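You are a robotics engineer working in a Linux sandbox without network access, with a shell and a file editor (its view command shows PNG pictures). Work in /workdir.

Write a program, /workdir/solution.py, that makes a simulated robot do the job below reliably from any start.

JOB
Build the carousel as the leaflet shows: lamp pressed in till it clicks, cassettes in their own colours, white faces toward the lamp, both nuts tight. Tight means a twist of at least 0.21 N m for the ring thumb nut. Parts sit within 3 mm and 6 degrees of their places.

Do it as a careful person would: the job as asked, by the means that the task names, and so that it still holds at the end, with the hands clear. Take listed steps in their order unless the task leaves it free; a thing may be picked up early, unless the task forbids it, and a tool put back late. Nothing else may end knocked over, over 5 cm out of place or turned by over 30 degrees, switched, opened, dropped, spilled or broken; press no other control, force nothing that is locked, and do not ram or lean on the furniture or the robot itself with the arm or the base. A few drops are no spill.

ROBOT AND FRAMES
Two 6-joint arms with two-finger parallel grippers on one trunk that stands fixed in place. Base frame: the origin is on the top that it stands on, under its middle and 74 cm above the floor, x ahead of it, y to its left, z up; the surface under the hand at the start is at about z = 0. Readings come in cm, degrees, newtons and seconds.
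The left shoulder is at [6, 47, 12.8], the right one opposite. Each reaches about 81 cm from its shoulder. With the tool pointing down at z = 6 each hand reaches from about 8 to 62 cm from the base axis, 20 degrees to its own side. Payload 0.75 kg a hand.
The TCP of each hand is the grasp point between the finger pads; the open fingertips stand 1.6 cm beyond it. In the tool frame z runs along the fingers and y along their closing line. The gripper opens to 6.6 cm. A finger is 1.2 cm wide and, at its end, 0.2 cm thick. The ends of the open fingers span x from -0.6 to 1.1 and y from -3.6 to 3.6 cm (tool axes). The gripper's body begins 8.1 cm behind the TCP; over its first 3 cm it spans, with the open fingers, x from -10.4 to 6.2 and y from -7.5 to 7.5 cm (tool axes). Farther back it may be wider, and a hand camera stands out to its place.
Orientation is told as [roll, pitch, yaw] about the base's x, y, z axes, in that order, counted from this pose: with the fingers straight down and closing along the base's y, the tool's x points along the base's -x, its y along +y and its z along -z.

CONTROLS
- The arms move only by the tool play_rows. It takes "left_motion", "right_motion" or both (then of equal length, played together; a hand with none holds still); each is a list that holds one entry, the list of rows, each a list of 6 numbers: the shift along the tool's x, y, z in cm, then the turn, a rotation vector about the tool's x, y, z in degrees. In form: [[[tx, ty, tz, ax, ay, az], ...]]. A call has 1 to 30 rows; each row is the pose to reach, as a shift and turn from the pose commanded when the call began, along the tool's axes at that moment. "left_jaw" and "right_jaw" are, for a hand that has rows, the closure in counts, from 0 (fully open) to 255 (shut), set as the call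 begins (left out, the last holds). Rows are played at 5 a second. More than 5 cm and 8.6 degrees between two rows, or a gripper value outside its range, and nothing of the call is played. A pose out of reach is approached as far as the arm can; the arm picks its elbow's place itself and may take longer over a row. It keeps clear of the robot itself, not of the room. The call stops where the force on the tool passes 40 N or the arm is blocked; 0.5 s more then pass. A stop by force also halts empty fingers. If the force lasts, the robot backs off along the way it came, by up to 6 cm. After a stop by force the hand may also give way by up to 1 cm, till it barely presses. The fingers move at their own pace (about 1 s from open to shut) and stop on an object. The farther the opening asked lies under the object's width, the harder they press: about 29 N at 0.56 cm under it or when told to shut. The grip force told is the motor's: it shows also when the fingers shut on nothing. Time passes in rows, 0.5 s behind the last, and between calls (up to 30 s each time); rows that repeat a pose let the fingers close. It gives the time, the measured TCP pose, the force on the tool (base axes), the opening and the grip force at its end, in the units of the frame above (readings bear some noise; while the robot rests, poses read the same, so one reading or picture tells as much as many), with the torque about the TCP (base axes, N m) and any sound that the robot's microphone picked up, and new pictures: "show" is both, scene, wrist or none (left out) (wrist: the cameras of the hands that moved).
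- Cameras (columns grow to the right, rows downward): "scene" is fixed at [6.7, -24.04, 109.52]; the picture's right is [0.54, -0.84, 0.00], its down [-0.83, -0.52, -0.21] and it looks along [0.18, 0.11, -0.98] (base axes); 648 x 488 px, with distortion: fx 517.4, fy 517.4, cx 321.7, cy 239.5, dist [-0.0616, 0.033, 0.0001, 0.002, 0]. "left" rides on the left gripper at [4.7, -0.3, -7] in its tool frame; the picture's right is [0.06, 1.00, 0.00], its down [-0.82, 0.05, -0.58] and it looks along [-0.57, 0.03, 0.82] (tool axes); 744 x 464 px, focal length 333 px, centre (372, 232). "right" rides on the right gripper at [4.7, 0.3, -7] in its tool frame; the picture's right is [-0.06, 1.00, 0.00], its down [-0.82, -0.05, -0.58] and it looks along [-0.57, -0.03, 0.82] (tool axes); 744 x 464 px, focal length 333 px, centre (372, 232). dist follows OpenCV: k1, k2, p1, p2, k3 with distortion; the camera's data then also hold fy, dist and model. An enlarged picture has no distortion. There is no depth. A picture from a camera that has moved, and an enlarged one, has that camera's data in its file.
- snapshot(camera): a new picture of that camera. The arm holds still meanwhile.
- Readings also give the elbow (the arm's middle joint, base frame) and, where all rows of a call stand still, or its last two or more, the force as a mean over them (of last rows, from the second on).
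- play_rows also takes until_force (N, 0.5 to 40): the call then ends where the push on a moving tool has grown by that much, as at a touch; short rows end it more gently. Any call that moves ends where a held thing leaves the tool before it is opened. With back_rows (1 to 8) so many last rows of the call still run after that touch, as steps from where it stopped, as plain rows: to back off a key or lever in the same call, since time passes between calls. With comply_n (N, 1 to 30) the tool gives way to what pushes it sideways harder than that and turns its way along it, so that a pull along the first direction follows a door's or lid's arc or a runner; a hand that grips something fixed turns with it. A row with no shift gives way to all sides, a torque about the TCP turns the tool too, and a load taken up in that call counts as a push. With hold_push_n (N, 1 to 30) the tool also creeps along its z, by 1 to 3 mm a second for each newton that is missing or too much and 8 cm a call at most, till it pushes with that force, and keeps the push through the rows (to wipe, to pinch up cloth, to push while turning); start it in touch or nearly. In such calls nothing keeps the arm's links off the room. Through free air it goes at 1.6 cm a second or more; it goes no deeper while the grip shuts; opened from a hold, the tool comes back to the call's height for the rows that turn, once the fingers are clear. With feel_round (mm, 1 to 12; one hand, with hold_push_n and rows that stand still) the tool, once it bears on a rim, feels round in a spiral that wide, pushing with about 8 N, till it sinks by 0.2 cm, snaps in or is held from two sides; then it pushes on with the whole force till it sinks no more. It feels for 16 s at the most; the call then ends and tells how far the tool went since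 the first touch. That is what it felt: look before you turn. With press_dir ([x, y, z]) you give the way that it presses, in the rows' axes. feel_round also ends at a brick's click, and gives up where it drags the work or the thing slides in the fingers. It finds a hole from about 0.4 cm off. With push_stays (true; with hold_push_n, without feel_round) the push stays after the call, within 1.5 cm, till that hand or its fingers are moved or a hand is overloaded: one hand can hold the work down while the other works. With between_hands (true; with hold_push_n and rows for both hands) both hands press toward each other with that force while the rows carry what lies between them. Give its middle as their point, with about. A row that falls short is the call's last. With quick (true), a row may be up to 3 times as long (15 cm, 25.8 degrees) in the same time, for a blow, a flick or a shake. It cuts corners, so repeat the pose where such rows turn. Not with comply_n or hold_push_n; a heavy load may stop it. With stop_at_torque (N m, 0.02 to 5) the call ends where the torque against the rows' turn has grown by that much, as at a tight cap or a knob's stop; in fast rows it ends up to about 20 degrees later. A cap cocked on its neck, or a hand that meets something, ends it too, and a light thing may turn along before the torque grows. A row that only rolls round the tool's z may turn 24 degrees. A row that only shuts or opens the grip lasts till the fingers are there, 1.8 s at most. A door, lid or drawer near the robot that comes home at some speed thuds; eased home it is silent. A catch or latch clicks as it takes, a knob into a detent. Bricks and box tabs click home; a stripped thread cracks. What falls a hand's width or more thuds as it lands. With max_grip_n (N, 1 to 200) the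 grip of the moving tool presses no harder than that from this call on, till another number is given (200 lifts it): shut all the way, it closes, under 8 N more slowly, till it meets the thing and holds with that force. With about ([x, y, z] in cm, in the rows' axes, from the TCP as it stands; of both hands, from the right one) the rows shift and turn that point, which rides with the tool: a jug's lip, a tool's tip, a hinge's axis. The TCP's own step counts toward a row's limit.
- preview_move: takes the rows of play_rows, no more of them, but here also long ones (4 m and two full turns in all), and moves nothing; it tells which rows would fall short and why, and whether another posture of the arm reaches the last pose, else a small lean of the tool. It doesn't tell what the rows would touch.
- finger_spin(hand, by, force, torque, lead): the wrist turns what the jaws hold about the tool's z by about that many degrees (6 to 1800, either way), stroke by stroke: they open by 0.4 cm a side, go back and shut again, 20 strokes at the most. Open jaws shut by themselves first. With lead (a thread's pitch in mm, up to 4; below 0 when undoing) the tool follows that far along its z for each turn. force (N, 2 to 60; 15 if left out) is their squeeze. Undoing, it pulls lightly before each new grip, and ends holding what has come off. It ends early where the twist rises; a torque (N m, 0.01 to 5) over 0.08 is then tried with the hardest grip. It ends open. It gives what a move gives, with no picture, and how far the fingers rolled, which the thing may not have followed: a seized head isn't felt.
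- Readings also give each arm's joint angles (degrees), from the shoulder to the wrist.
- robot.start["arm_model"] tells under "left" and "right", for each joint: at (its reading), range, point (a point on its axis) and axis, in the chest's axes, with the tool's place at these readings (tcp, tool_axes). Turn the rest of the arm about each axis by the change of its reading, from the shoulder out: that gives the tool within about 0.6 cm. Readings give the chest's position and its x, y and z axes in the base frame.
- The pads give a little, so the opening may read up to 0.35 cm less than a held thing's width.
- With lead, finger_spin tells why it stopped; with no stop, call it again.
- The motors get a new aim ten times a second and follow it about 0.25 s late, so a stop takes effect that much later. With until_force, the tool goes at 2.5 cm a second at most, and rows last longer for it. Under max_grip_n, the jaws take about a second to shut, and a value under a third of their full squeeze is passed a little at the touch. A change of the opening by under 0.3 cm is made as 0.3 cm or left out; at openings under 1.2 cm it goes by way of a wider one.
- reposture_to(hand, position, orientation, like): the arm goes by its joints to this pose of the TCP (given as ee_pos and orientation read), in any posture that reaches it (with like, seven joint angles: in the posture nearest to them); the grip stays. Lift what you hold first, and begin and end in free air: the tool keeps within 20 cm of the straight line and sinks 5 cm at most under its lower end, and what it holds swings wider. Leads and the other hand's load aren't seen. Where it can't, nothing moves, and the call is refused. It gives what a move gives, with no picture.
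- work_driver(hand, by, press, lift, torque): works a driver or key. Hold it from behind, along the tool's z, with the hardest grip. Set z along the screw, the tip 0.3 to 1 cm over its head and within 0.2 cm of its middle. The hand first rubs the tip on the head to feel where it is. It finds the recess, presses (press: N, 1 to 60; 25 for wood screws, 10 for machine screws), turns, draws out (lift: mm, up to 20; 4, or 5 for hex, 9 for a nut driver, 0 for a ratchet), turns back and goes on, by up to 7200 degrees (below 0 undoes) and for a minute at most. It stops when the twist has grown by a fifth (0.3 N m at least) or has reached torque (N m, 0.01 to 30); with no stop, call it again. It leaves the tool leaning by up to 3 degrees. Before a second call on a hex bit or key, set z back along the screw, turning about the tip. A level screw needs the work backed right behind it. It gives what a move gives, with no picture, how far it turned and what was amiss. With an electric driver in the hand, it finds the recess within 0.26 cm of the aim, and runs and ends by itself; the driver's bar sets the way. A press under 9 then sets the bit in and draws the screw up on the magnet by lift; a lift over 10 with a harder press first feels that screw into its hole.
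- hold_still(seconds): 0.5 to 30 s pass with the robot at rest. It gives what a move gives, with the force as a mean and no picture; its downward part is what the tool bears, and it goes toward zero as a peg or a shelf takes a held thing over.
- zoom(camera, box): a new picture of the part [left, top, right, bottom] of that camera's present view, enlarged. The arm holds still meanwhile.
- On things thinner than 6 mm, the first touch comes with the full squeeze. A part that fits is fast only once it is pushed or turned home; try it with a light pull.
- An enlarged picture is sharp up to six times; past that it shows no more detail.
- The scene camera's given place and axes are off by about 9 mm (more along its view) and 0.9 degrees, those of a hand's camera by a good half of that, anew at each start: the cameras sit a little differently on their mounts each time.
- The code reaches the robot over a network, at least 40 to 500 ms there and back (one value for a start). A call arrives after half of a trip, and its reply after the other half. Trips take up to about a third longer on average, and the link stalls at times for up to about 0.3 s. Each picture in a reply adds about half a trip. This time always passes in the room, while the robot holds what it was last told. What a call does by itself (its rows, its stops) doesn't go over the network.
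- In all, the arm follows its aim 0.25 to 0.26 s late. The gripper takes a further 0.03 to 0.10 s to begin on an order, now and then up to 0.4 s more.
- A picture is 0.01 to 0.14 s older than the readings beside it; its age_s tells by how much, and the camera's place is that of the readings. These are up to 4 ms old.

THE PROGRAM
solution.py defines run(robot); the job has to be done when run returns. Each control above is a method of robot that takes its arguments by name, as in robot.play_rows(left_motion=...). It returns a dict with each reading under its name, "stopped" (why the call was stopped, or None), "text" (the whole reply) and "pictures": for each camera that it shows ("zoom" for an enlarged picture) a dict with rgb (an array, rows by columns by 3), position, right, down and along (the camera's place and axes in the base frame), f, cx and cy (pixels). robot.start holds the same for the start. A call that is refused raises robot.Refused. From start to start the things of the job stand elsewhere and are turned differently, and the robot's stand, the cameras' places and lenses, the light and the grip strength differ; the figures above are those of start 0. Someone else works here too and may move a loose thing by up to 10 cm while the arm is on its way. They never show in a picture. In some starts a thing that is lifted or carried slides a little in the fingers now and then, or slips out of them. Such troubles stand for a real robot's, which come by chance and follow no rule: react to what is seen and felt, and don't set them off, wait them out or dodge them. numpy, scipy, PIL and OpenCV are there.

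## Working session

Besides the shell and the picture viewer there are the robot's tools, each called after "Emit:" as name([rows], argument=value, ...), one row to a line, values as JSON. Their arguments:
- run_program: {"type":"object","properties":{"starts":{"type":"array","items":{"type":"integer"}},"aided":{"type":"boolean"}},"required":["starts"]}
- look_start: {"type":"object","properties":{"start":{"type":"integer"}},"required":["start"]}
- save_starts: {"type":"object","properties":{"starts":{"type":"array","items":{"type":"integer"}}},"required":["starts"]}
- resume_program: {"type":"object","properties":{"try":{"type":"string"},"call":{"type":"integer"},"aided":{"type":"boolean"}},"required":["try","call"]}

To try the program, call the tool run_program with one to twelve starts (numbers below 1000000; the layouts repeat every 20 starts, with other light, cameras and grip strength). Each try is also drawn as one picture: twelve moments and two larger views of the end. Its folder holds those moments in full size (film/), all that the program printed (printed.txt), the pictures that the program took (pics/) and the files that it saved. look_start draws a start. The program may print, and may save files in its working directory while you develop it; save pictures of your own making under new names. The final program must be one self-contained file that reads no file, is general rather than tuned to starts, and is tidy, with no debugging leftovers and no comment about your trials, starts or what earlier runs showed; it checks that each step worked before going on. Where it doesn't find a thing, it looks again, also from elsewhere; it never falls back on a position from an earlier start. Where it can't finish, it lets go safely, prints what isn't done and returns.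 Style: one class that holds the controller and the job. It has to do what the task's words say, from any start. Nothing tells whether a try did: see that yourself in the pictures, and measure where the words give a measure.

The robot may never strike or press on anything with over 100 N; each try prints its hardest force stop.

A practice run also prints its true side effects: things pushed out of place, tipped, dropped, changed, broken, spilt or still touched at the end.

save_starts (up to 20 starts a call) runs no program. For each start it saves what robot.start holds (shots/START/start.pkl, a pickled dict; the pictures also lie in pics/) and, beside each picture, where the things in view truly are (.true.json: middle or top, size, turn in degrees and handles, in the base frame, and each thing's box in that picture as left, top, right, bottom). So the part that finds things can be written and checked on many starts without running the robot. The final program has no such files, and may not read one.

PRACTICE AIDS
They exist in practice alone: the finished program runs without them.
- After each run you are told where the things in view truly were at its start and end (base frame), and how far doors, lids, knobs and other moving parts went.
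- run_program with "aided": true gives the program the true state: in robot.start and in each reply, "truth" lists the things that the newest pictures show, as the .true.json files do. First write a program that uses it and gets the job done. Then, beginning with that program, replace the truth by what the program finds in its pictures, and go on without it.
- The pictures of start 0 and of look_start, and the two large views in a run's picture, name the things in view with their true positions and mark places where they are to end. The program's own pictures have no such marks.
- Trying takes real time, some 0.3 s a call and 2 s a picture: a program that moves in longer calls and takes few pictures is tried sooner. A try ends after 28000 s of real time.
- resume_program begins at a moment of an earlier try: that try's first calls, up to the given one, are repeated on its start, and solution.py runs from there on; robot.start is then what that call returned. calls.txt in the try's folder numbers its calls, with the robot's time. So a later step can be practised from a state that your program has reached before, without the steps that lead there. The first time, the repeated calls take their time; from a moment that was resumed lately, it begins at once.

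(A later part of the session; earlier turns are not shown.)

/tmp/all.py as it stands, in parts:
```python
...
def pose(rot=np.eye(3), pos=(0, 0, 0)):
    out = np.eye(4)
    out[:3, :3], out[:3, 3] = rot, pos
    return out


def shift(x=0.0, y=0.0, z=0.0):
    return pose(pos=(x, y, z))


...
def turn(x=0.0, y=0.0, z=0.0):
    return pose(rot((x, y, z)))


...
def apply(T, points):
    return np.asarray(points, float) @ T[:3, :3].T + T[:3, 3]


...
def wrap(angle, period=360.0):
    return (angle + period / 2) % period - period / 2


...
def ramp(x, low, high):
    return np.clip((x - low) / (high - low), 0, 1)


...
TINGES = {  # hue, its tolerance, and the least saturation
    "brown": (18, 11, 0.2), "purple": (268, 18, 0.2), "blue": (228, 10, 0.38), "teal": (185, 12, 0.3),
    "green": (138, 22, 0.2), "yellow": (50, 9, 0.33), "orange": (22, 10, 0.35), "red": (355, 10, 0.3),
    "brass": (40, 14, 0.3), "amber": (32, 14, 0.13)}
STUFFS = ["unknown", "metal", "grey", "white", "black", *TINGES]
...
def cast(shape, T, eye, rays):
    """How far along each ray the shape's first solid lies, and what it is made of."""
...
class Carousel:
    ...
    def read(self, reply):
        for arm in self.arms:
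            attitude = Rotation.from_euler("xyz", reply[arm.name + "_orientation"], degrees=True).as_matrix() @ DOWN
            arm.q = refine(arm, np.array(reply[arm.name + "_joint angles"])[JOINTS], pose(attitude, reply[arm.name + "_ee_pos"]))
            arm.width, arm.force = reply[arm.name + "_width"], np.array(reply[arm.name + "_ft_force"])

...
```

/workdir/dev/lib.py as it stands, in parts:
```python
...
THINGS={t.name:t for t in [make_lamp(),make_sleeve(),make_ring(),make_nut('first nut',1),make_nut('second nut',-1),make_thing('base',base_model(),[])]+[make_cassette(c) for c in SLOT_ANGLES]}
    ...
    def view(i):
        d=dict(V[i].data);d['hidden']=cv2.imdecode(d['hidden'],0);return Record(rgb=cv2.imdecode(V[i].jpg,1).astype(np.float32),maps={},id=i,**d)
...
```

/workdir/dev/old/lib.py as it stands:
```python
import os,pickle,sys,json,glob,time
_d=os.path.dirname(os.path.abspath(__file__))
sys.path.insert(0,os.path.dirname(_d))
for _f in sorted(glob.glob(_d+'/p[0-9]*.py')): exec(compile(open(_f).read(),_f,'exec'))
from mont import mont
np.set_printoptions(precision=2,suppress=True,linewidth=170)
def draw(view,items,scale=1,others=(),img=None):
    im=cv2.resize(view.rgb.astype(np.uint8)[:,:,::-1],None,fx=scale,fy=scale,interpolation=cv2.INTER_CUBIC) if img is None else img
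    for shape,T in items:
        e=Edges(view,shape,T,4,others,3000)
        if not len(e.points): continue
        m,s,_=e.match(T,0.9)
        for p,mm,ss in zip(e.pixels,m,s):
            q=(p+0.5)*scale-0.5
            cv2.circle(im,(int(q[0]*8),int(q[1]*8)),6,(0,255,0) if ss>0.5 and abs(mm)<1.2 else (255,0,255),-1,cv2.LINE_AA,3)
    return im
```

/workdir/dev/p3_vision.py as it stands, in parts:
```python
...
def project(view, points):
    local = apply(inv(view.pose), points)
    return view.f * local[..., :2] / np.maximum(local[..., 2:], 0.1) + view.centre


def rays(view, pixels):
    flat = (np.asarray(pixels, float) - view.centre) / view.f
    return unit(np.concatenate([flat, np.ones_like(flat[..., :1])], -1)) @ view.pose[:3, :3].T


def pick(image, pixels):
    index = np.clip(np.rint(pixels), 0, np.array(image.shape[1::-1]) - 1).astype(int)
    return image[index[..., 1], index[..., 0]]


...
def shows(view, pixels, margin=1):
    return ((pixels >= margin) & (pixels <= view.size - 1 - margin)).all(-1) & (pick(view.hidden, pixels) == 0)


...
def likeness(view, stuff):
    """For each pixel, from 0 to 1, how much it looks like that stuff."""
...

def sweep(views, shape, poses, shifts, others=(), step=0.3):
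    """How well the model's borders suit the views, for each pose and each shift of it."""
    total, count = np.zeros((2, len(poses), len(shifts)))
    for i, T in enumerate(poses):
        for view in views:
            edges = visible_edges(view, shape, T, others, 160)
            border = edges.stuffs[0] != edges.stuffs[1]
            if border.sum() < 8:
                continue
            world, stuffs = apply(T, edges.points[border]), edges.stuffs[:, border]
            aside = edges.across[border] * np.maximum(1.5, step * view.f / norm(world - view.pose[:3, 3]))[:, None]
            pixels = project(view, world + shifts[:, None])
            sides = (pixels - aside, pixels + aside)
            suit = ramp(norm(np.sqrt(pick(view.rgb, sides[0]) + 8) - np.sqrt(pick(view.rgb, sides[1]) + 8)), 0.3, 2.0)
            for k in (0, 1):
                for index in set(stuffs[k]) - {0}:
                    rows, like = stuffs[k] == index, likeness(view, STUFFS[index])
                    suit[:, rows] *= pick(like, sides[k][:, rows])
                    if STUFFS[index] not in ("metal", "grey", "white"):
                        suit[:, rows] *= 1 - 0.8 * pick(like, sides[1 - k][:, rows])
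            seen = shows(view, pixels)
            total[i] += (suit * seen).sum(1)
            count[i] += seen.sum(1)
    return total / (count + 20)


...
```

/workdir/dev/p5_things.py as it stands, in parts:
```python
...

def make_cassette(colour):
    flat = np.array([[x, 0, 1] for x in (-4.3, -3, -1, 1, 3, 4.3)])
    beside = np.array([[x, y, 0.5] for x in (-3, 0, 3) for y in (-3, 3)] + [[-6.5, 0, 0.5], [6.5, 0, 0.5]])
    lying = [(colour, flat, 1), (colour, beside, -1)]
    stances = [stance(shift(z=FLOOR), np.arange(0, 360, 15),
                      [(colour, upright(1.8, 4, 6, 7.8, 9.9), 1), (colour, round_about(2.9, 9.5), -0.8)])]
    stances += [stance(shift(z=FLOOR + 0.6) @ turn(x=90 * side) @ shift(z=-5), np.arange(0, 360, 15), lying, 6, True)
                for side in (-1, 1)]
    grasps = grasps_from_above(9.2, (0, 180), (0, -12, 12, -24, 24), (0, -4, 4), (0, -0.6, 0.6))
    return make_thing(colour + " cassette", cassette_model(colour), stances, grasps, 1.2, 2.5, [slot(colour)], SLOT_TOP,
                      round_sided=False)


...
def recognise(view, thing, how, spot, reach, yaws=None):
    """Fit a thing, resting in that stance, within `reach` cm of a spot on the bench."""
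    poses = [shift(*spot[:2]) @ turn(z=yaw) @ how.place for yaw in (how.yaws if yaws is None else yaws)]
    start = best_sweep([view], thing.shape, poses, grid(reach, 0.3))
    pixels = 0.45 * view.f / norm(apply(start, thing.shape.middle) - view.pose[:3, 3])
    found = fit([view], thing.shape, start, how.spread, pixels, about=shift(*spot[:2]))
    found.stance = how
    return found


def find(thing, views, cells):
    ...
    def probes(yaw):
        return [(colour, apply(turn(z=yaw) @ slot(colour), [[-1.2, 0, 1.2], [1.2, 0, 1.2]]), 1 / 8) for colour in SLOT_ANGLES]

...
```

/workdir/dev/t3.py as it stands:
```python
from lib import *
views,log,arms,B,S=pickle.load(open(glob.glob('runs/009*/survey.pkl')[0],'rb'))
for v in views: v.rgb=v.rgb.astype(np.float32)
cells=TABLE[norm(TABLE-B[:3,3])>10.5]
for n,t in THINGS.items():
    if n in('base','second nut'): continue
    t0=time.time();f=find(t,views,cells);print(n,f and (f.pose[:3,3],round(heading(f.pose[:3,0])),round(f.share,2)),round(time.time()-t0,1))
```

```bash
cd /workdir; python3 - <<'E'
s=open('dev/p3_vision.py').read()
s=s.replace('''def sweep(''','''def coloured(view, shape, T, stuff):
    """How much of what should be this stuff looks like it."""
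    corners = project(view, apply(T, shape.points))
    pixels = np.stack(np.meshgrid(*np.linspace(corners.min(0), corners.max(0), 30).T), -1).reshape(-1, 2)
    inside = shows(view, pixels) & (cast(shape, T, view.pose[:3, 3], rays(view, pixels))[1] == STUFFS.index(stuff))
    return float(pick(likeness(view, stuff), pixels[inside]).mean()) if inside.any() else 0.0


def sweep(''')
open('dev/p3_vision.py','w').write(s)
s=open('dev/p5_things.py').read()
s=s.replace('''    found.stance = how
''','''    found.stance = how
    if how.probes[0][0] in TINGES:
        found.share *= float(ramp(coloured(view, thing.shape, found.pose, how.probes[0][0]), 0.15, 0.5))
''')
open('dev/p5_things.py','w').write(s)
E
cat >> dev/t3.py <<'E'
for c,T in(('orange',shift(44.54,-50.68,.54)@turn(z=-90)),('brown',shift(25.3,18.5,.45)@turn(z=114))):
    for v in views:
        S=THINGS[c+' cassette'].shape
        if shows(v,project(v,apply(T,S.points))).mean()<.7: continue
        P=recognise(v,THINGS[c+' cassette'],THINGS[c+' cassette'].stances[0],T[:3,3],1.2).pose
        corners = project(v, apply(P, S.points));pixels = np.stack(np.meshgrid(*np.linspace(corners.min(0), corners.max(0), 30).T), -1).reshape(-1, 2)
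        inside = shows(v, pixels) & (cast(S, P, v.pose[:3, 3], rays(v, pixels))[1] == STUFFS.index(c))
        h,s_,va=(pick(m,pixels[inside]) for m in v.maps['hsv']);print(c,*[np.percentile(x,[15,50,85]) for x in(wrap(h),s_,va,s_+.6*va)],round(coloured(v,S,P,'orange'),2),round(coloured(v,S,P,'brown'),2))
E
python3 dev/t3.py | grep -E 'brown|orange'
```

```text
brown cassette (array([25.8 , 19.1 ,  0.29]), 93, 0.74) 0.7
orange cassette (array([ 44.54, -50.68,   0.53]), -90, 0.77) 0.5
orange [-150.42   10.36   29.56] [0.1  0.21 0.49] [0.4  0.5  0.64] [0.37 0.5  0.85] 0.16 0.0
orange [12.14 17.92 20.8 ] [0.3  0.55 0.74] [0.3  0.42 0.6 ] [0.49 0.81 1.11] 0.47 0.0
orange [10.99 17.37 21.14] [0.29 0.55 0.73] [0.27 0.36 0.64] [0.48 0.77 1.09] 0.43 0.0
orange [-16.61  19.77  22.23] [0.26 0.65 0.75] [0.34 0.42 0.85] [0.52 0.92 1.17] 0.56 0.0
orange [14.49 18.12 21.65] [0.32 0.61 0.73] [0.34 0.44 0.86] [0.53 0.86 1.24] 0.56 0.0
orange [10.21 18.63 20.32] [0.27 0.59 0.77] [0.34 0.53 0.62] [0.53 0.9  1.1 ] 0.58 0.0
orange [-150.48  -89.12   33.32] [0.12 0.2  0.48] [0.34 0.52 0.75] [0.48 0.58 0.7 ] 0.03 0.0
brown [-153.94   16.98   21.84] [0.1  0.21 0.32] [0.26 0.31 0.44] [0.28 0.41 0.55] 0.0 0.26
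brown [22.59 24.93 27.69] [0.24 0.52 0.6 ] [0.2  0.25 0.42] [0.5  0.66 0.75] 0.0 0.83
brown [-12.64  19.86  20.5 ] [0.08 0.34 0.47] [0.38 0.41 0.41] [0.3  0.58 0.72] 0.0 0.62
brown [12.94 18.83 20.6 ] [0.22 0.35 0.41] [0.22 0.27 0.49] [0.35 0.52 0.68] 0.0 0.71
```

```bash
cd /workdir && ls -la . dev runs && cat mk.sh && wc -l dev/*.py
```

```text
.:
total 108
drwxr-xr-x  8 agent agent  4096 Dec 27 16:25 .
drwxr-xr-x 22 root  root   4096 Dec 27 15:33 ..
drwxr-xr-x  3 agent agent  4096 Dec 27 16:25 dev
-rwxr-xr-x  1 agent agent   298 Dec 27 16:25 mk.sh
-rw-r--r--  1 agent agent   916 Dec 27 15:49 mont.py
drwxr-xr-x  2 agent agent  4096 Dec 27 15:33 pics
drwxr-xr-x 11 agent agent  4096 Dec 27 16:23 runs
drwxr-xr-x 22 agent agent  4096 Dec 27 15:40 shots
-rw-r--r--  1 agent agent 63316 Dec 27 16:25 solution.py
drwxr-xr-x  3 agent agent  4096 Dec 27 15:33 start0
drwxr-xr-x  2 agent agent  4096 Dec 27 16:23 v

dev:
total 132
drwxr-xr-x 3 agent agent  4096 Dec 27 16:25 .
drwxr-xr-x 8 agent agent  4096 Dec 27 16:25 ..
-rw-r--r-- 1 agent agent  1851 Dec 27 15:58 ba.py
-rw-r--r-- 1 agent agent  2507 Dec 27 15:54 base0.py
-rw-r--r-- 1 agent agent  3491 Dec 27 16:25 dbg.py
-rw-r--r-- 1 agent agent  1941 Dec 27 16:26 lib.py
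drwxr-xr-x 2 agent agent  4096 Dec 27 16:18 old
-rw-r--r-- 1 agent agent  2051 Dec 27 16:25 p1_math.py
-rw-r--r-- 1 agent agent  8827 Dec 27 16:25 p2_shape.py
-rw-r--r-- 1 agent agent 11761 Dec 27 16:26 p3_vision.py
-rw-r--r-- 1 agent agent  4582 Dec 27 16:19 p4_arm.py
-rw-r--r-- 1 agent agent  8347 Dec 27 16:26 p5_things.py
-rw-r--r-- 1 agent agent  8753 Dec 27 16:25 p6_ctrl.py
-rw-r--r-- 1 agent agent 15757 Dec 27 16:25 p7_job.py
-rw-r--r-- 1 agent agent   345 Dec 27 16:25 s_test.py
-rw-r--r-- 1 agent agent   710 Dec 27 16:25 show.py
-rw-r--r-- 1 agent agent   793 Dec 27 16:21 t1.py
-rw-r--r-- 1 agent agent  2431 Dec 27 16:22 t2.py
-rw-r--r-- 1 agent agent  1177 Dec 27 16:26 t3.py
-rw-r--r-- 1 agent agent   477 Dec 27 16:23 x_grip.py
-rw-r--r-- 1 agent agent  2715 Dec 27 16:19 x_survey.py

runs:
total 44
drwxr-xr-x 11 agent agent 4096 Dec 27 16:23 .
drwxr-xr-x  8 agent agent 4096 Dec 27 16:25 ..
drwxr-xr-x  4 agent agent 4096 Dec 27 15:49 002_start0
drwxr-xr-x  4 agent agent 4096 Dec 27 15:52 003_start0
drwxr-xr-x  4 agent agent 4096 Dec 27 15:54 004_start12
drwxr-xr-x  4 agent agent 4096 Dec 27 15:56 005_start11
drwxr-xr-x  4 agent agent 4096 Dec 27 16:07 006_start4
drwxr-xr-x  4 agent agent 4096 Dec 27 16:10 007_start7
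drwxr-xr-x  4 agent agent 4096 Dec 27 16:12 008_start7
drwxr-xr-x  4 agent agent 4096 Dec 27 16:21 009_start11
drwxr-xr-x  4 agent agent 4096 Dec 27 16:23 010_start0
#!/bin/bash
# mk.sh [script]: debug build; mk.sh final: the real thing
cd /workdir
if [ "$1" = final ]; then cat dev/p[1-9]*.py dev/z_run.py > solution.py
else (echo "import time"; cat dev/p[1-9]*.py dev/dbg.py dev/${1:-s_all}.py) > solution.py; fi
python3 -c "import solution"; rm -rf __pycache__
   31 dev/ba.py
   49 dev/base0.py
   54 dev/dbg.py
   31 dev/lib.py
   85 dev/p1_math.py
  192 dev/p2_shape.py
  236 dev/p3_vision.py
   99 dev/p4_arm.py
  152 dev/p5_things.py
  169 dev/p6_ctrl.py
  305 dev/p7_job.py
    8 dev/s_test.py
   11 dev/show.py
   10 dev/t1.py
   32 dev/t2.py
   15 dev/t3.py
   12 dev/x_grip.py
   47 dev/x_survey.py
 1538 total
```

```bash
cd /workdir && cat dev/p1_math.py dev/p2_shape.py dev/p3_vision.py
```

```text
"""Build the light carousel: lamp, eight cassettes, filter sleeve, top ring and two thumb nuts.

Lengths are in cm, angles in degrees; poses are 4 x 4 matrices.
"""
from types import SimpleNamespace as Record

import cv2
import numpy as np
from scipy.optimize import least_squares
from scipy.spatial import ConvexHull
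from scipy.spatial.transform import Rotation

# ---------------------------------------------------------------- poses

DOWN = np.diag([-1.0, 1.0, -1.0])


def pose(rot=np.eye(3), pos=(0, 0, 0)):
    out = np.eye(4)
    out[:3, :3], out[:3, 3] = rot, pos
    return out


def shift(x=0.0, y=0.0, z=0.0):
    return pose(pos=(x, y, z))


def rot(vector):
    return cv2.Rodrigues(np.radians(np.asarray(vector, float)))[0]


def turn(x=0.0, y=0.0, z=0.0):
    return pose(rot((x, y, z)))


def rotvec(matrix):
    return np.degrees(Rotation.from_matrix(matrix[:3, :3]).as_rotvec())


def inv(T):
    return pose(T[:3, :3].T, -T[:3, :3].T @ T[:3, 3])


def apply(T, points):
    return np.asarray(points, float) @ T[:3, :3].T + T[:3, 3]


def nudge(T, step):
    """T shifted by step[:3] and turned about its own origin by step[3:], along the outer axes."""
    return pose(rot(step[3:]) @ T[:3, :3], T[:3, 3] + step[:3])


def gap(A, B):
    """The step that nudges pose B to pose A."""
    return np.r_[A[:3, 3] - B[:3, 3], rotvec(A[:3, :3] @ B[:3, :3].T)]


def norm(v):
    return np.linalg.norm(v, axis=-1)


def unit(v):
    return v / np.maximum(norm(v), 1e-9)[..., None]


def wrap(angle, period=360.0):
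    return (angle + period / 2) % period - period / 2


def heading(v):
    return float(np.degrees(np.arctan2(v[1], v[0])))


def lean(T):
    """The angle between a pose's z and the vertical."""
    return float(np.degrees(np.arccos(np.clip(T[2, 2], -1, 1))))


def ramp(x, low, high):
    return np.clip((x - low) / (high - low), 0, 1)


def polar(radius, angle, z=0.0):
    radius, angle, z = np.broadcast_arrays(radius, np.radians(angle), z)
    return np.stack([radius * np.cos(angle), radius * np.sin(angle), z], -1)


# ---------------------------------------------------------------- models: solids, and edges to look for

SPACING = 0.22
TINGES = {  # hue, its tolerance, and the least saturation
    "brown": (18, 11, 0.2), "purple": (268, 18, 0.2), "blue": (228, 10, 0.38), "teal": (185, 12, 0.3),
    "green": (138, 22, 0.2), "yellow": (50, 9, 0.33), "orange": (22, 10, 0.35), "red": (355, 10, 0.3),
    "brass": (40, 14, 0.3), "amber": (32, 14, 0.13)}
STUFFS = ["unknown", "metal", "grey", "white", "black", *TINGES]


def line(a, b):
    a, b = np.asarray(a, float), np.asarray(b, float)
    n = max(2, int(norm(b - a) / SPACING))
    return [("edge", a + np.outer((np.arange(n) + 0.7) / (n + 0.4), b - a), np.tile(unit(b - a), (n, 1)))]


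def lines(starts, ends):
    return [part for a, b in zip(starts, ends) for part in line(a, b)]


def loop(corners):
    return lines(corners, np.roll(corners, -1, 0))


def curve(points):
    return [("edge", points, unit(np.roll(points, -1, 0) - np.roll(points, 1, 0)))]


def circle(radius, z, x=0.0):
    angles = np.linspace(0, 360, max(20, int(2 * np.pi * radius / SPACING)), endpoint=False)
    return curve(polar(radius, angles, z) + [x, 0, 0])


def rectangle(x, y, z, frame=np.eye(4)):
    return apply(frame, [[-x, -y, z], [x, -y, z], [x, y, z], [-x, y, z]])


def hull(stuff, *corners):
    return [("hull", np.unique(ConvexHull(np.concatenate(corners)).equations.round(6), axis=0), stuff)]


def block(stuff, x, y, z0, z1, frame=np.eye(4)):
    return hull(stuff, rectangle(x, y, z0, frame), rectangle(x, y, z1, frame))


def tube(stuff, radius, z0, z1, bore=0.0, x=0.0, rims=(0, 1), sides=True):
    parts = [("tube", np.array([x, 0]), radius, bore, z0, z1, stuff)]
    for k in rims:
        parts += circle(radius, (z0, z1)[k], x)
    return parts + [("wall", np.array([x, 0]), radius, z0, z1)] * sides


def model(parts):
    kinds = {kind: [part[1:] for part in parts if part[0] == kind] for kind in ("edge", "hull", "tube", "wall")}
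    points, ways = (np.concatenate(a) for a in zip(*kinds["edge"]))
    return Record(points=points, ways=ways, hulls=kinds["hull"], tubes=kinds["tube"], walls=kinds["wall"],
                  middle=(points.min(0) + points.max(0)) / 2, size=np.ptp(points, axis=0))


def outline(shape, eye):
    """Points on the edges and their directions, with the round walls' sides as seen from the eye."""
    parts = [("edge", shape.points, shape.ways)]
    for at, radius, z0, z1 in shape.walls:
        away = eye[:2] - at
        if norm(away) > 1.3 * radius:
            for side in (-1, 1):
                p = at + polar(radius, heading(away) + side * np.degrees(np.arccos(radius / norm(away))))[:2]
                parts += line([*p, z0], [*p, z1])
    return np.concatenate([part[1] for part in parts]), np.concatenate([part[2] for part in parts])


def cast(shape, T, eye, rays):
    """How far along each ray the shape's first solid lies, and what it is made of."""
    eye, rays = apply(inv(T), eye), rays @ T[:3, :3]
    depth, made_of = np.full(len(rays), np.inf), np.zeros(len(rays), int)

    def keep(enter, leave, stuff):
        hit = (enter < leave) & (enter > 0) & (enter < depth)
        depth[hit], made_of[hit] = enter[hit], STUFFS.index(stuff)

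    with np.errstate(all="ignore"):
        for planes, stuff in shape.hulls:
            rate = planes[:, :3] @ rays.T
            t = -(planes[:, :3] @ eye + planes[:, 3])[:, None] / rate
            keep(np.where(rate < 0, t, -np.inf).max(0), np.where(rate >= 0, t, np.inf).min(0), stuff)
        flat = (rays[:, :2] ** 2).sum(1)
        for at, radius, bore, z0, z1, stuff in shape.tubes:
            e = eye[:2] - at
            middle = -(rays[:, :2] @ e) / flat
            miss = e @ e / flat - middle ** 2
            half = np.sqrt(radius ** 2 / flat - miss)
            a, b = (z0 - eye[2]) / rays[:, 2], (z1 - eye[2]) / rays[:, 2]
            enter = np.maximum(np.minimum(a, b), middle - half)
            leave = np.minimum(np.maximum(a, b), middle + half)
            if bore:
                half = np.sqrt(bore ** 2 / flat - miss)
                enter = np.where(np.abs(enter - middle) < half, middle + half, enter)
            keep(enter, leave, stuff)
    return depth, made_of


# ---------------------------------------------------------------- the carousel's parts (origins under their middles)

SLOT_ANGLES = {"brown": 144, "purple": 108, "blue": 72, "teal": 36,
               "green": -36, "yellow": -72, "orange": -108, "red": -144}
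PITCH_RADIUS = 7.6
PLATE_TOP, SLOT_TOP, SOCKET_TOP, POST_TOP, STUD_TOP = 2.0, 3.97, 3.48, 12.2, 14.4


def slot(colour):
    """Where a cassette stands on the base; its white face, on its -y side, looks at the lamp."""
    return turn(z=SLOT_ANGLES[colour] - 90) @ shift(0, PITCH_RADIUS, PLATE_TOP)


def base_model():
    parts = tube("grey", 10.09, 0.47, 1.76, sides=False) + circle(9.9, PLATE_TOP)
    for colour in SLOT_ANGLES:
        F, top = slot(colour), SLOT_TOP - PLATE_TOP
        for side in (-1, 1):
            parts += block(colour, 1.945, 0.146, 0, top - 0.1, F @ shift(y=0.79 * side))
            parts += block(colour, 0.152, 0.937, 0, top - 0.1, F @ shift(x=1.793 * side))
        foot, rim = rectangle(1.945, 0.937, 0, F), rectangle(1.945, 0.937, top, F)
        parts += loop(foot) + loop(rim) + lines(foot, rim)
        parts += loop(rectangle(1.641, 0.644, 0, F)) + loop(rectangle(1.641, 0.644, 1.66, F))
    parts += tube("black", 2.873, PLATE_TOP, 2.77, bore=2.41, sides=False) + circle(2.41, PLATE_TOP)
    parts += tube("white", 1.335, PLATE_TOP, 3.34, bore=0.73, rims=(1,)) + circle(0.73, SOCKET_TOP)
    for x in (-PITCH_RADIUS, PITCH_RADIUS):
        foot, top = (polar(0.752, np.arange(6) * 60, z) + [x, 0, 0] for z in (PLATE_TOP, 12.05))
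        parts += tube("metal", 0.64, PLATE_TOP, 12.05, x=x, rims=(), sides=False) + lines(foot, top) + loop(top)
        parts += tube("metal", 0.39, 12.05, 14.25, x=x, rims=()) + circle(0.3, 14.35, x)
    return model(parts)


def cassette_model(colour):
    foot, low, top = rectangle(1.48, 0.48, 0), rectangle(1.6, 0.6, 0.2), rectangle(1.6, 0.6, 10)
    parts = hull(colour, foot, low, top) + loop(foot) + loop(top) + lines(low, top)
    for stuff, x, y, z0, z1 in (("white", 1.46, -0.61, 2.3, 9.61), (colour, 1.05, -0.62, 2.9, 5.2),
                                (colour, 1.05, -0.62, 6.7, 9.0), ("black", 0.4, 0.61, 4.5, 7.5)):
        parts += block(stuff, x, 0.05, z0, z1, shift(y=y - 0.05 * np.sign(y)))
        parts += loop(np.array([[-x, y, z0], [x, y, z0], [x, y, z1], [-x, y, z1]]))
    return model(parts)


def lamp_model():
    return model(tube("brass", 0.45, 9.9, 10.2) + tube("white", 0.95, 7.9, 9.75) + tube("white", 0.8, 9.75, 9.9, rims=(1,))
                 + tube("white", 0.95, 1.2, 2.7))


def sleeve_model():
    return model(tube("black", 2.3, 0, 1.05, bore=1.9) + tube("black", 2.3, 10.2, 11.15, bore=1.9) + circle(1.9, 11.2)
                 + tube("amber", 2.19, 1.05, 10.2, bore=1.9, rims=()))


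def ring_model():
    parts = tube("metal", 8.7, 0, 0.8, bore=6.58, sides=False) + circle(6.58, 0) + circle(6.58, 0.8)
    parts += tube("metal", 2.857, 0, 2.4, bore=2.466) + circle(2.466, 0) + circle(2.466, 2.0) + circle(2.72, 2.4)
    for side in (-1, 1):
        F = shift(x=4.7 * side)
        parts += block("metal", 1.9, 0.57, 0, 0.78, F) + circle(0.48, 0.8, PITCH_RADIUS * side)
        parts += line([8.79 * side, -1.1, 0.8], [8.79 * side, 1.1, 0.8])
        for y in (-0.57, 0.57):
            parts += lines(*(apply(F, [[x, y, 0], [x, y, 0.78]]) for x in (-1.8, 1.7)))
    return model(parts)


def nut_model():
    angles = np.arange(60) * 6.0 + 3
    radii = 1.42 + 0.16 * np.cos(np.radians(5 * angles))
    low, high = polar(radii, angles, 0.52), polar(radii, angles, 1.5)
    parts = curve(low) + curve(high) + curve(polar(radii - 0.16, angles, 1.64))
    for k in range(5):
        lobe = np.arange(-4, 4) + 12 * k
        parts += hull("white", low[lobe], high[lobe], [[0, 0, 0.52], [0, 0, 1.5]])
    parts += tube("white", 1.26, 0.52, 1.64, rims=(), sides=False) + tube("brass", 1.05, 0, 0.3, rims=(0,))
    return model(parts + tube("brass", 0.55, 1.5, 1.7, rims=(1,), sides=False) + circle(0.36, 1.68))


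def finger_corners(width, side):
    """In the tool's frame: a fingertip's four corners, then the finger's far inner and near outer edges higher up."""
    corners = np.array([[0.797, 0.219, 1.615], [0.797, -0.01, 1.62], [-0.182, -0.01, 1.62], [-0.182, 0.219, 1.615],
                        [-2.015, 0.514, -3.5], [1.464, 1.543, -1.5]])
    return (corners + [0, width / 2, 0]) * [1, side, 1]


def fingers_model(width):
    parts = []
    for side in (-1, 1):
        c = finger_corners(width, side)
        parts += hull("black", c) + lines(c[[1, 1, 2, 0]], c[[0, 2, 4, 5]])
    return model(parts)


# ---------------------------------------------------------------- pictures

def camera_pose(picture):
    """The camera's pose as the picture tells it: x right, y down, z along the view."""
    axes = np.c_[picture["right"], picture["down"], picture["along"]]
    return pose(Rotation.from_matrix(axes).as_matrix(), picture["position"])


def make_view(picture):
    rgb = np.ascontiguousarray(picture["rgb"])
    f, centre = picture["f"], np.array([picture["cx"], picture["cy"]]) - 0.5
    if picture.get("dist") is not None:
        given, plain = ([[f, 0, centre[0]], [0, fy, centre[1]], [0, 0, 1]] for fy in (picture.get("fy", f), f))
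        rgb = cv2.undistort(rgb, np.array(given), np.array(picture["dist"], float), None, np.array(plain))
    return Record(rgb=rgb.astype(np.float32), f=f, centre=centre, size=np.array(rgb.shape[1::-1]),
                  pose=camera_pose(picture), tint=np.ones(3), hidden=np.zeros(rgb.shape[:2], np.uint8), maps={})


def project(view, points):
    local = apply(inv(view.pose), points)
    return view.f * local[..., :2] / np.maximum(local[..., 2:], 0.1) + view.centre


def rays(view, pixels):
    flat = (np.asarray(pixels, float) - view.centre) / view.f
    return unit(np.concatenate([flat, np.ones_like(flat[..., :1])], -1)) @ view.pose[:3, :3].T


def pick(image, pixels):
    index = np.clip(np.rint(pixels), 0, np.array(image.shape[1::-1]) - 1).astype(int)
    return image[index[..., 1], index[..., 0]]


def sample(image, pixels):
    pixels = pixels.astype(np.float32)
    return cv2.remap(image, pixels[..., 0], pixels[..., 1], cv2.INTER_LINEAR, borderMode=cv2.BORDER_REPLICATE)


def shows(view, pixels, margin=1):
    return ((pixels >= margin) & (pixels <= view.size - 1 - margin)).all(-1) & (pick(view.hidden, pixels) == 0)


def hide(view, pixels, margin=3):
    corners = cv2.convexHull(np.clip(pixels, -5000, 5000).round().astype(np.int32))
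    cv2.fillConvexPoly(view.hidden, corners, 1)
    cv2.polylines(view.hidden, [corners], True, 1, 2 * margin + 1)


def hide_fingers(view, tool, width):
    for side in (-1, 1):
        pixels = project(view, apply(tool, finger_corners(width, side)))
        inner = pixels[4] + (pixels[4] - pixels[2])
        hide(view, np.r_[pixels, [inner]])
        hide(view, np.array([pixels[5], inner, pixels[5] + [900 * side, -30], inner + [900 * side, 0]]))


def likeness(view, stuff):
    """For each pixel, from 0 to 1, how much it looks like that stuff."""
    if "hsv" not in view.maps:
        smooth = cv2.GaussianBlur(view.rgb, (0, 0), 0.8) / np.float32(255 * view.tint)
        view.maps["hsv"] = cv2.split(cv2.cvtColor(smooth, cv2.COLOR_RGB2HSV))
        view.maps["edge"] = ramp(norm(cv2.morphologyEx(np.sqrt(view.rgb + 8), cv2.MORPH_GRADIENT, np.ones((3, 3)))), 1, 3)
    if stuff not in view.maps:
        view.maps[stuff] = colour_likeness(stuff, *view.maps["hsv"]).astype(np.float32)
    return view.maps[stuff]


def colour_likeness(stuff, hue, sat, val):
    if stuff == "black":
        return ramp(val, 0.45, 0.28)
    if stuff == "white":
        return ramp(sat, 0.30, 0.18) * ramp(val, 0.25, 0.40)
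    if stuff in ("grey", "metal"):
        return ramp(sat, 0.35, 0.20) if stuff == "grey" else ramp(sat, 0.6, 0.4)
    centre, width, palest = TINGES[stuff]
    like = ramp(np.abs(wrap(hue - centre)), 1.6 * width, width) * ramp(val, 0.05, 0.10) * ramp(sat, palest, palest + 0.15)
    if stuff in ("brown", "orange"):
        vivid = ramp(sat + 0.6 * val, 0.76, 0.94)
        like *= 0.15 + 0.85 * (vivid if stuff == "orange" else 1 - vivid)
    return like


# ---------------------------------------------------------------- laying a model on the pictures' edges

def visible_edges(view, shape, T, others=(), most=900):
    """A model's edge points that the view should show, and what lies on either side of each."""
    eye = view.pose[:3, 3]
    points, ways = outline(shape, apply(inv(T), eye))
    world = apply(T, points)
    pixels, far = project(view, world), norm(world - eye)
    along = project(view, world + 0.01 * ways @ T[:3, :3].T) - pixels
    keep = np.flatnonzero(shows(view, pixels, 3) & (norm(along) * far / view.f > 0.001))
    keep = keep[cast(shape, T, eye, unit(world[keep] - eye))[0] > far[keep] - 0.12]
    keep = keep[np.linspace(0, len(keep) - 1, min(most, len(keep))).astype(int)]
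    across = unit(along[keep])[:, ::-1] * [-1, 1]
    beside = rays(view, np.concatenate([pixels[keep] + side * across for side in (-1.5, 1.5)]))
    depth, made_of = cast(shape, T, eye, beside)
    clear = np.ones(len(keep), bool)
    for other, place in others:
        nearer = cast(other, place, eye, beside)[0]
        clear &= (nearer.reshape(2, -1) > far[keep] - 0.1).all(0)
        made_of[nearer < depth] = 0
    return Record(view=view, points=points[keep[clear]], pixels=pixels[keep[clear]], across=across[clear],
                  stuffs=made_of.reshape(2, -1)[:, clear])


def scan(edges, reach):
    """Note the picture's edges across each model point, and how well their colours suit it."""
    view, pad = edges.view, 3
    steps = np.arange(-reach - pad, reach + pad + 1)
    track = edges.pixels[:, None] + steps[:, None] * edges.across[:, None]
    along = edges.across[:, None, ::-1] * [1, -1]
    colours = np.sqrt(sum(sample(view.rgb, track + k * along) for k in (-2, -1, 0, 1, 2)) / 5 + 8)
    slope = norm(colours[:, 2:] - colours[:, :-2])
    before, here, after = slope[:, 1:-3], slope[:, 2:-2], slope[:, 3:-1]
    fraction = (after - before) / np.maximum(4 * here - 2 * (before + after), 1e-6)
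    edges.offsets = steps[pad:-pad] + np.clip(fraction, -0.5, 0.5)
    edges.strength = np.where((here >= before) & (here > after), here ** 2 / (here ** 2 + 0.8 ** 2) + 0.04 * here, 0)
    edges.strength *= shows(view, track[:, pad:-pad])
    far, near = (np.s_[:, :-2 * pad], np.s_[:, 2 * pad:]), (np.s_[:, 1:-5], np.s_[:, 5:-1])
    for k in (0, 1):
        for index in set(edges.stuffs[k]) - {0}:
            rows = edges.stuffs[k] == index
            like = sample(likeness(view, STUFFS[index]), track[rows])
            edges.strength[rows] *= 0.03 + np.maximum(like[far[k]], like[near[k]])
            if STUFFS[index] not in ("metal", "grey", "white"):
                border = (edges.stuffs[1 - k][rows] != index)[:, None]
                edges.strength[rows] *= np.where(border, 1 - 0.8 * like[far[1 - k]], 1)
    return edges


def match(edges, T, blur):
    """How far each point lies from its edge (pixels), how sure that is, and how it changes as T is nudged."""
    view, arm = edges.view, edges.points @ T[:3, :3].T
    local = apply(inv(view.pose), arm + T[:3, 3])
    moved = ((project(view, arm + T[:3, 3]) - edges.pixels) * edges.across).sum(1)
    apart = edges.offsets - moved[:, None]
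    odds = edges.strength * np.exp(-0.5 * (apart / blur) ** 2)
    total = odds.sum(1)
    grad = np.c_[edges.across, -(edges.across * local[:, :2]).sum(1) / local[:, 2]] * view.f / local[:, 2:]
    grad = grad @ view.pose[:3, :3].T
    return (odds * apart).sum(1) / (total + 1e-9), total / (total + 0.15), np.c_[grad, np.radians(np.cross(arm, grad))]


def fit(views, shape, start, spread, reach=12, others=(), about=None):
    """The pose that lays a model on the views' edges, and the share of its edges that were found.

    It is sought within `reach` pixels of `start`; `spread` is how far it may shift and turn in the frame `about`.
    """
    T, about = start, shift(*start[:3, 3]) if about is None else about
    lever = np.kron(np.eye(2), about[:3, :3].T)
    lever[:3, 3:] = about[:3, :3].T @ np.radians(np.cross(np.eye(3), about[:3, 3] - start[:3, 3])).T
    prior = lever.T @ np.diag(1 / np.asarray(spread, float) ** 2) @ lever
    blurs = [0.9, 0.9]
    while blurs[0] < reach / 2.2:
        blurs.insert(0, blurs[0] * 1.8)
    for blur in blurs:
        sets = [visible_edges(view, shape, T, others, 900 if blur < 2 else 450) for view in views]
        sets = [scan(edges, int(3 * blur + 2)) for edges in sets if len(edges.points) > 8]
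        if not sets:
            return Record(pose=start, share=0.0)
        for _ in range(5):
            miss, sure, slope = (np.concatenate(a) for a in zip(*(match(edges, T, blur) for edges in sets)))
            weight = sure / (1.5 * blur) ** 2
            info = slope.T @ (slope * weight[:, None]) + prior
            T = nudge(T, np.linalg.solve(info, slope.T @ (weight * miss) + prior @ gap(start, T)))
    return Record(pose=T, share=float(np.mean(sure * (np.abs(miss) < 1.2))))


def coloured(view, shape, T, stuff):
    """How much of what should be this stuff looks like it."""
    corners = project(view, apply(T, shape.points))
    pixels = np.stack(np.meshgrid(*np.linspace(corners.min(0), corners.max(0), 30).T), -1).reshape(-1, 2)
    inside = shows(view, pixels) & (cast(shape, T, view.pose[:3, 3], rays(view, pixels))[1] == STUFFS.index(stuff))
    return float(pick(likeness(view, stuff), pixels[inside]).mean()) if inside.any() else 0.0


def sweep(views, shape, poses, shifts, others=(), step=0.3):
    """How well the model's borders suit the views, for each pose and each shift of it."""
    total, count = np.zeros((2, len(poses), len(shifts)))
    for i, T in enumerate(poses):
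        for view in views:
            edges = visible_edges(view, shape, T, others, 160)
            border = edges.stuffs[0] != edges.stuffs[1]
            if border.sum() < 8:
                continue
            world, stuffs = apply(T, edges.points[border]), edges.stuffs[:, border]
            aside = edges.across[border] * np.maximum(1.5, step * view.f / norm(world - view.pose[:3, 3]))[:, None]
            pixels = project(view, world + shifts[:, None])
            sides = (pixels - aside, pixels + aside)
            suit = ramp(norm(np.sqrt(pick(view.rgb, sides[0]) + 8) - np.sqrt(pick(view.rgb, sides[1]) + 8)), 0.3, 2.0)
            for k in (0, 1):
                for index in set(stuffs[k]) - {0}:
                    rows, like = stuffs[k] == index, likeness(view, STUFFS[index])
                    suit[:, rows] *= pick(like, sides[k][:, rows])
                    if STUFFS[index] not in ("metal", "grey", "white"):
                        suit[:, rows] *= 1 - 0.8 * pick(like, sides[1 - k][:, rows])
            seen = shows(view, pixels)
            total[i] += (suit * seen).sum(1)
            count[i] += seen.sum(1)
    return total / (count + 20)


def grid(reach, step):
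    ticks = np.arange(-round(reach / step), round(reach / step) + 1) * step
    return np.array([[x, y, 0.0] for x in ticks for y in ticks])


def vote(views, cells, probes):
    """How well the views suit a thing at each cell. A probe is a stuff, points round the cell, and a weight."""
    total, count = np.zeros((2, len(cells)))
    for view in views:
        inside = np.flatnonzero(shows(view, project(view, cells + probes[0][1].mean(0))))
        if not len(inside):
            continue
        spread = 1 + 2 * round(0.4 * view.f / np.median(norm(cells[inside] - view.pose[:3, 3])))
        for stuff, points, weight in probes:
            like = likeness(view, stuff)
            if weight > 0:
                like = cv2.dilate(like, np.ones((spread, spread)))
            pixels = project(view, cells[inside, None] + points)
            seen = shows(view, pixels)
            total[inside] += weight * (pick(like, pixels) * seen).mean(1)
            count[inside] += max(weight, 0) * seen.mean(1)
    return total / (count + 0.5)


def peaks(cells, score, count, apart):
    """The indices of the best cells that lie well apart."""
    score, best = score.copy(), []
    while len(best) < count and score.max() > 0.05:
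        best.append(score.argmax())
        score[norm(cells - cells[best[-1]]) < apart] = 0
    return best
```

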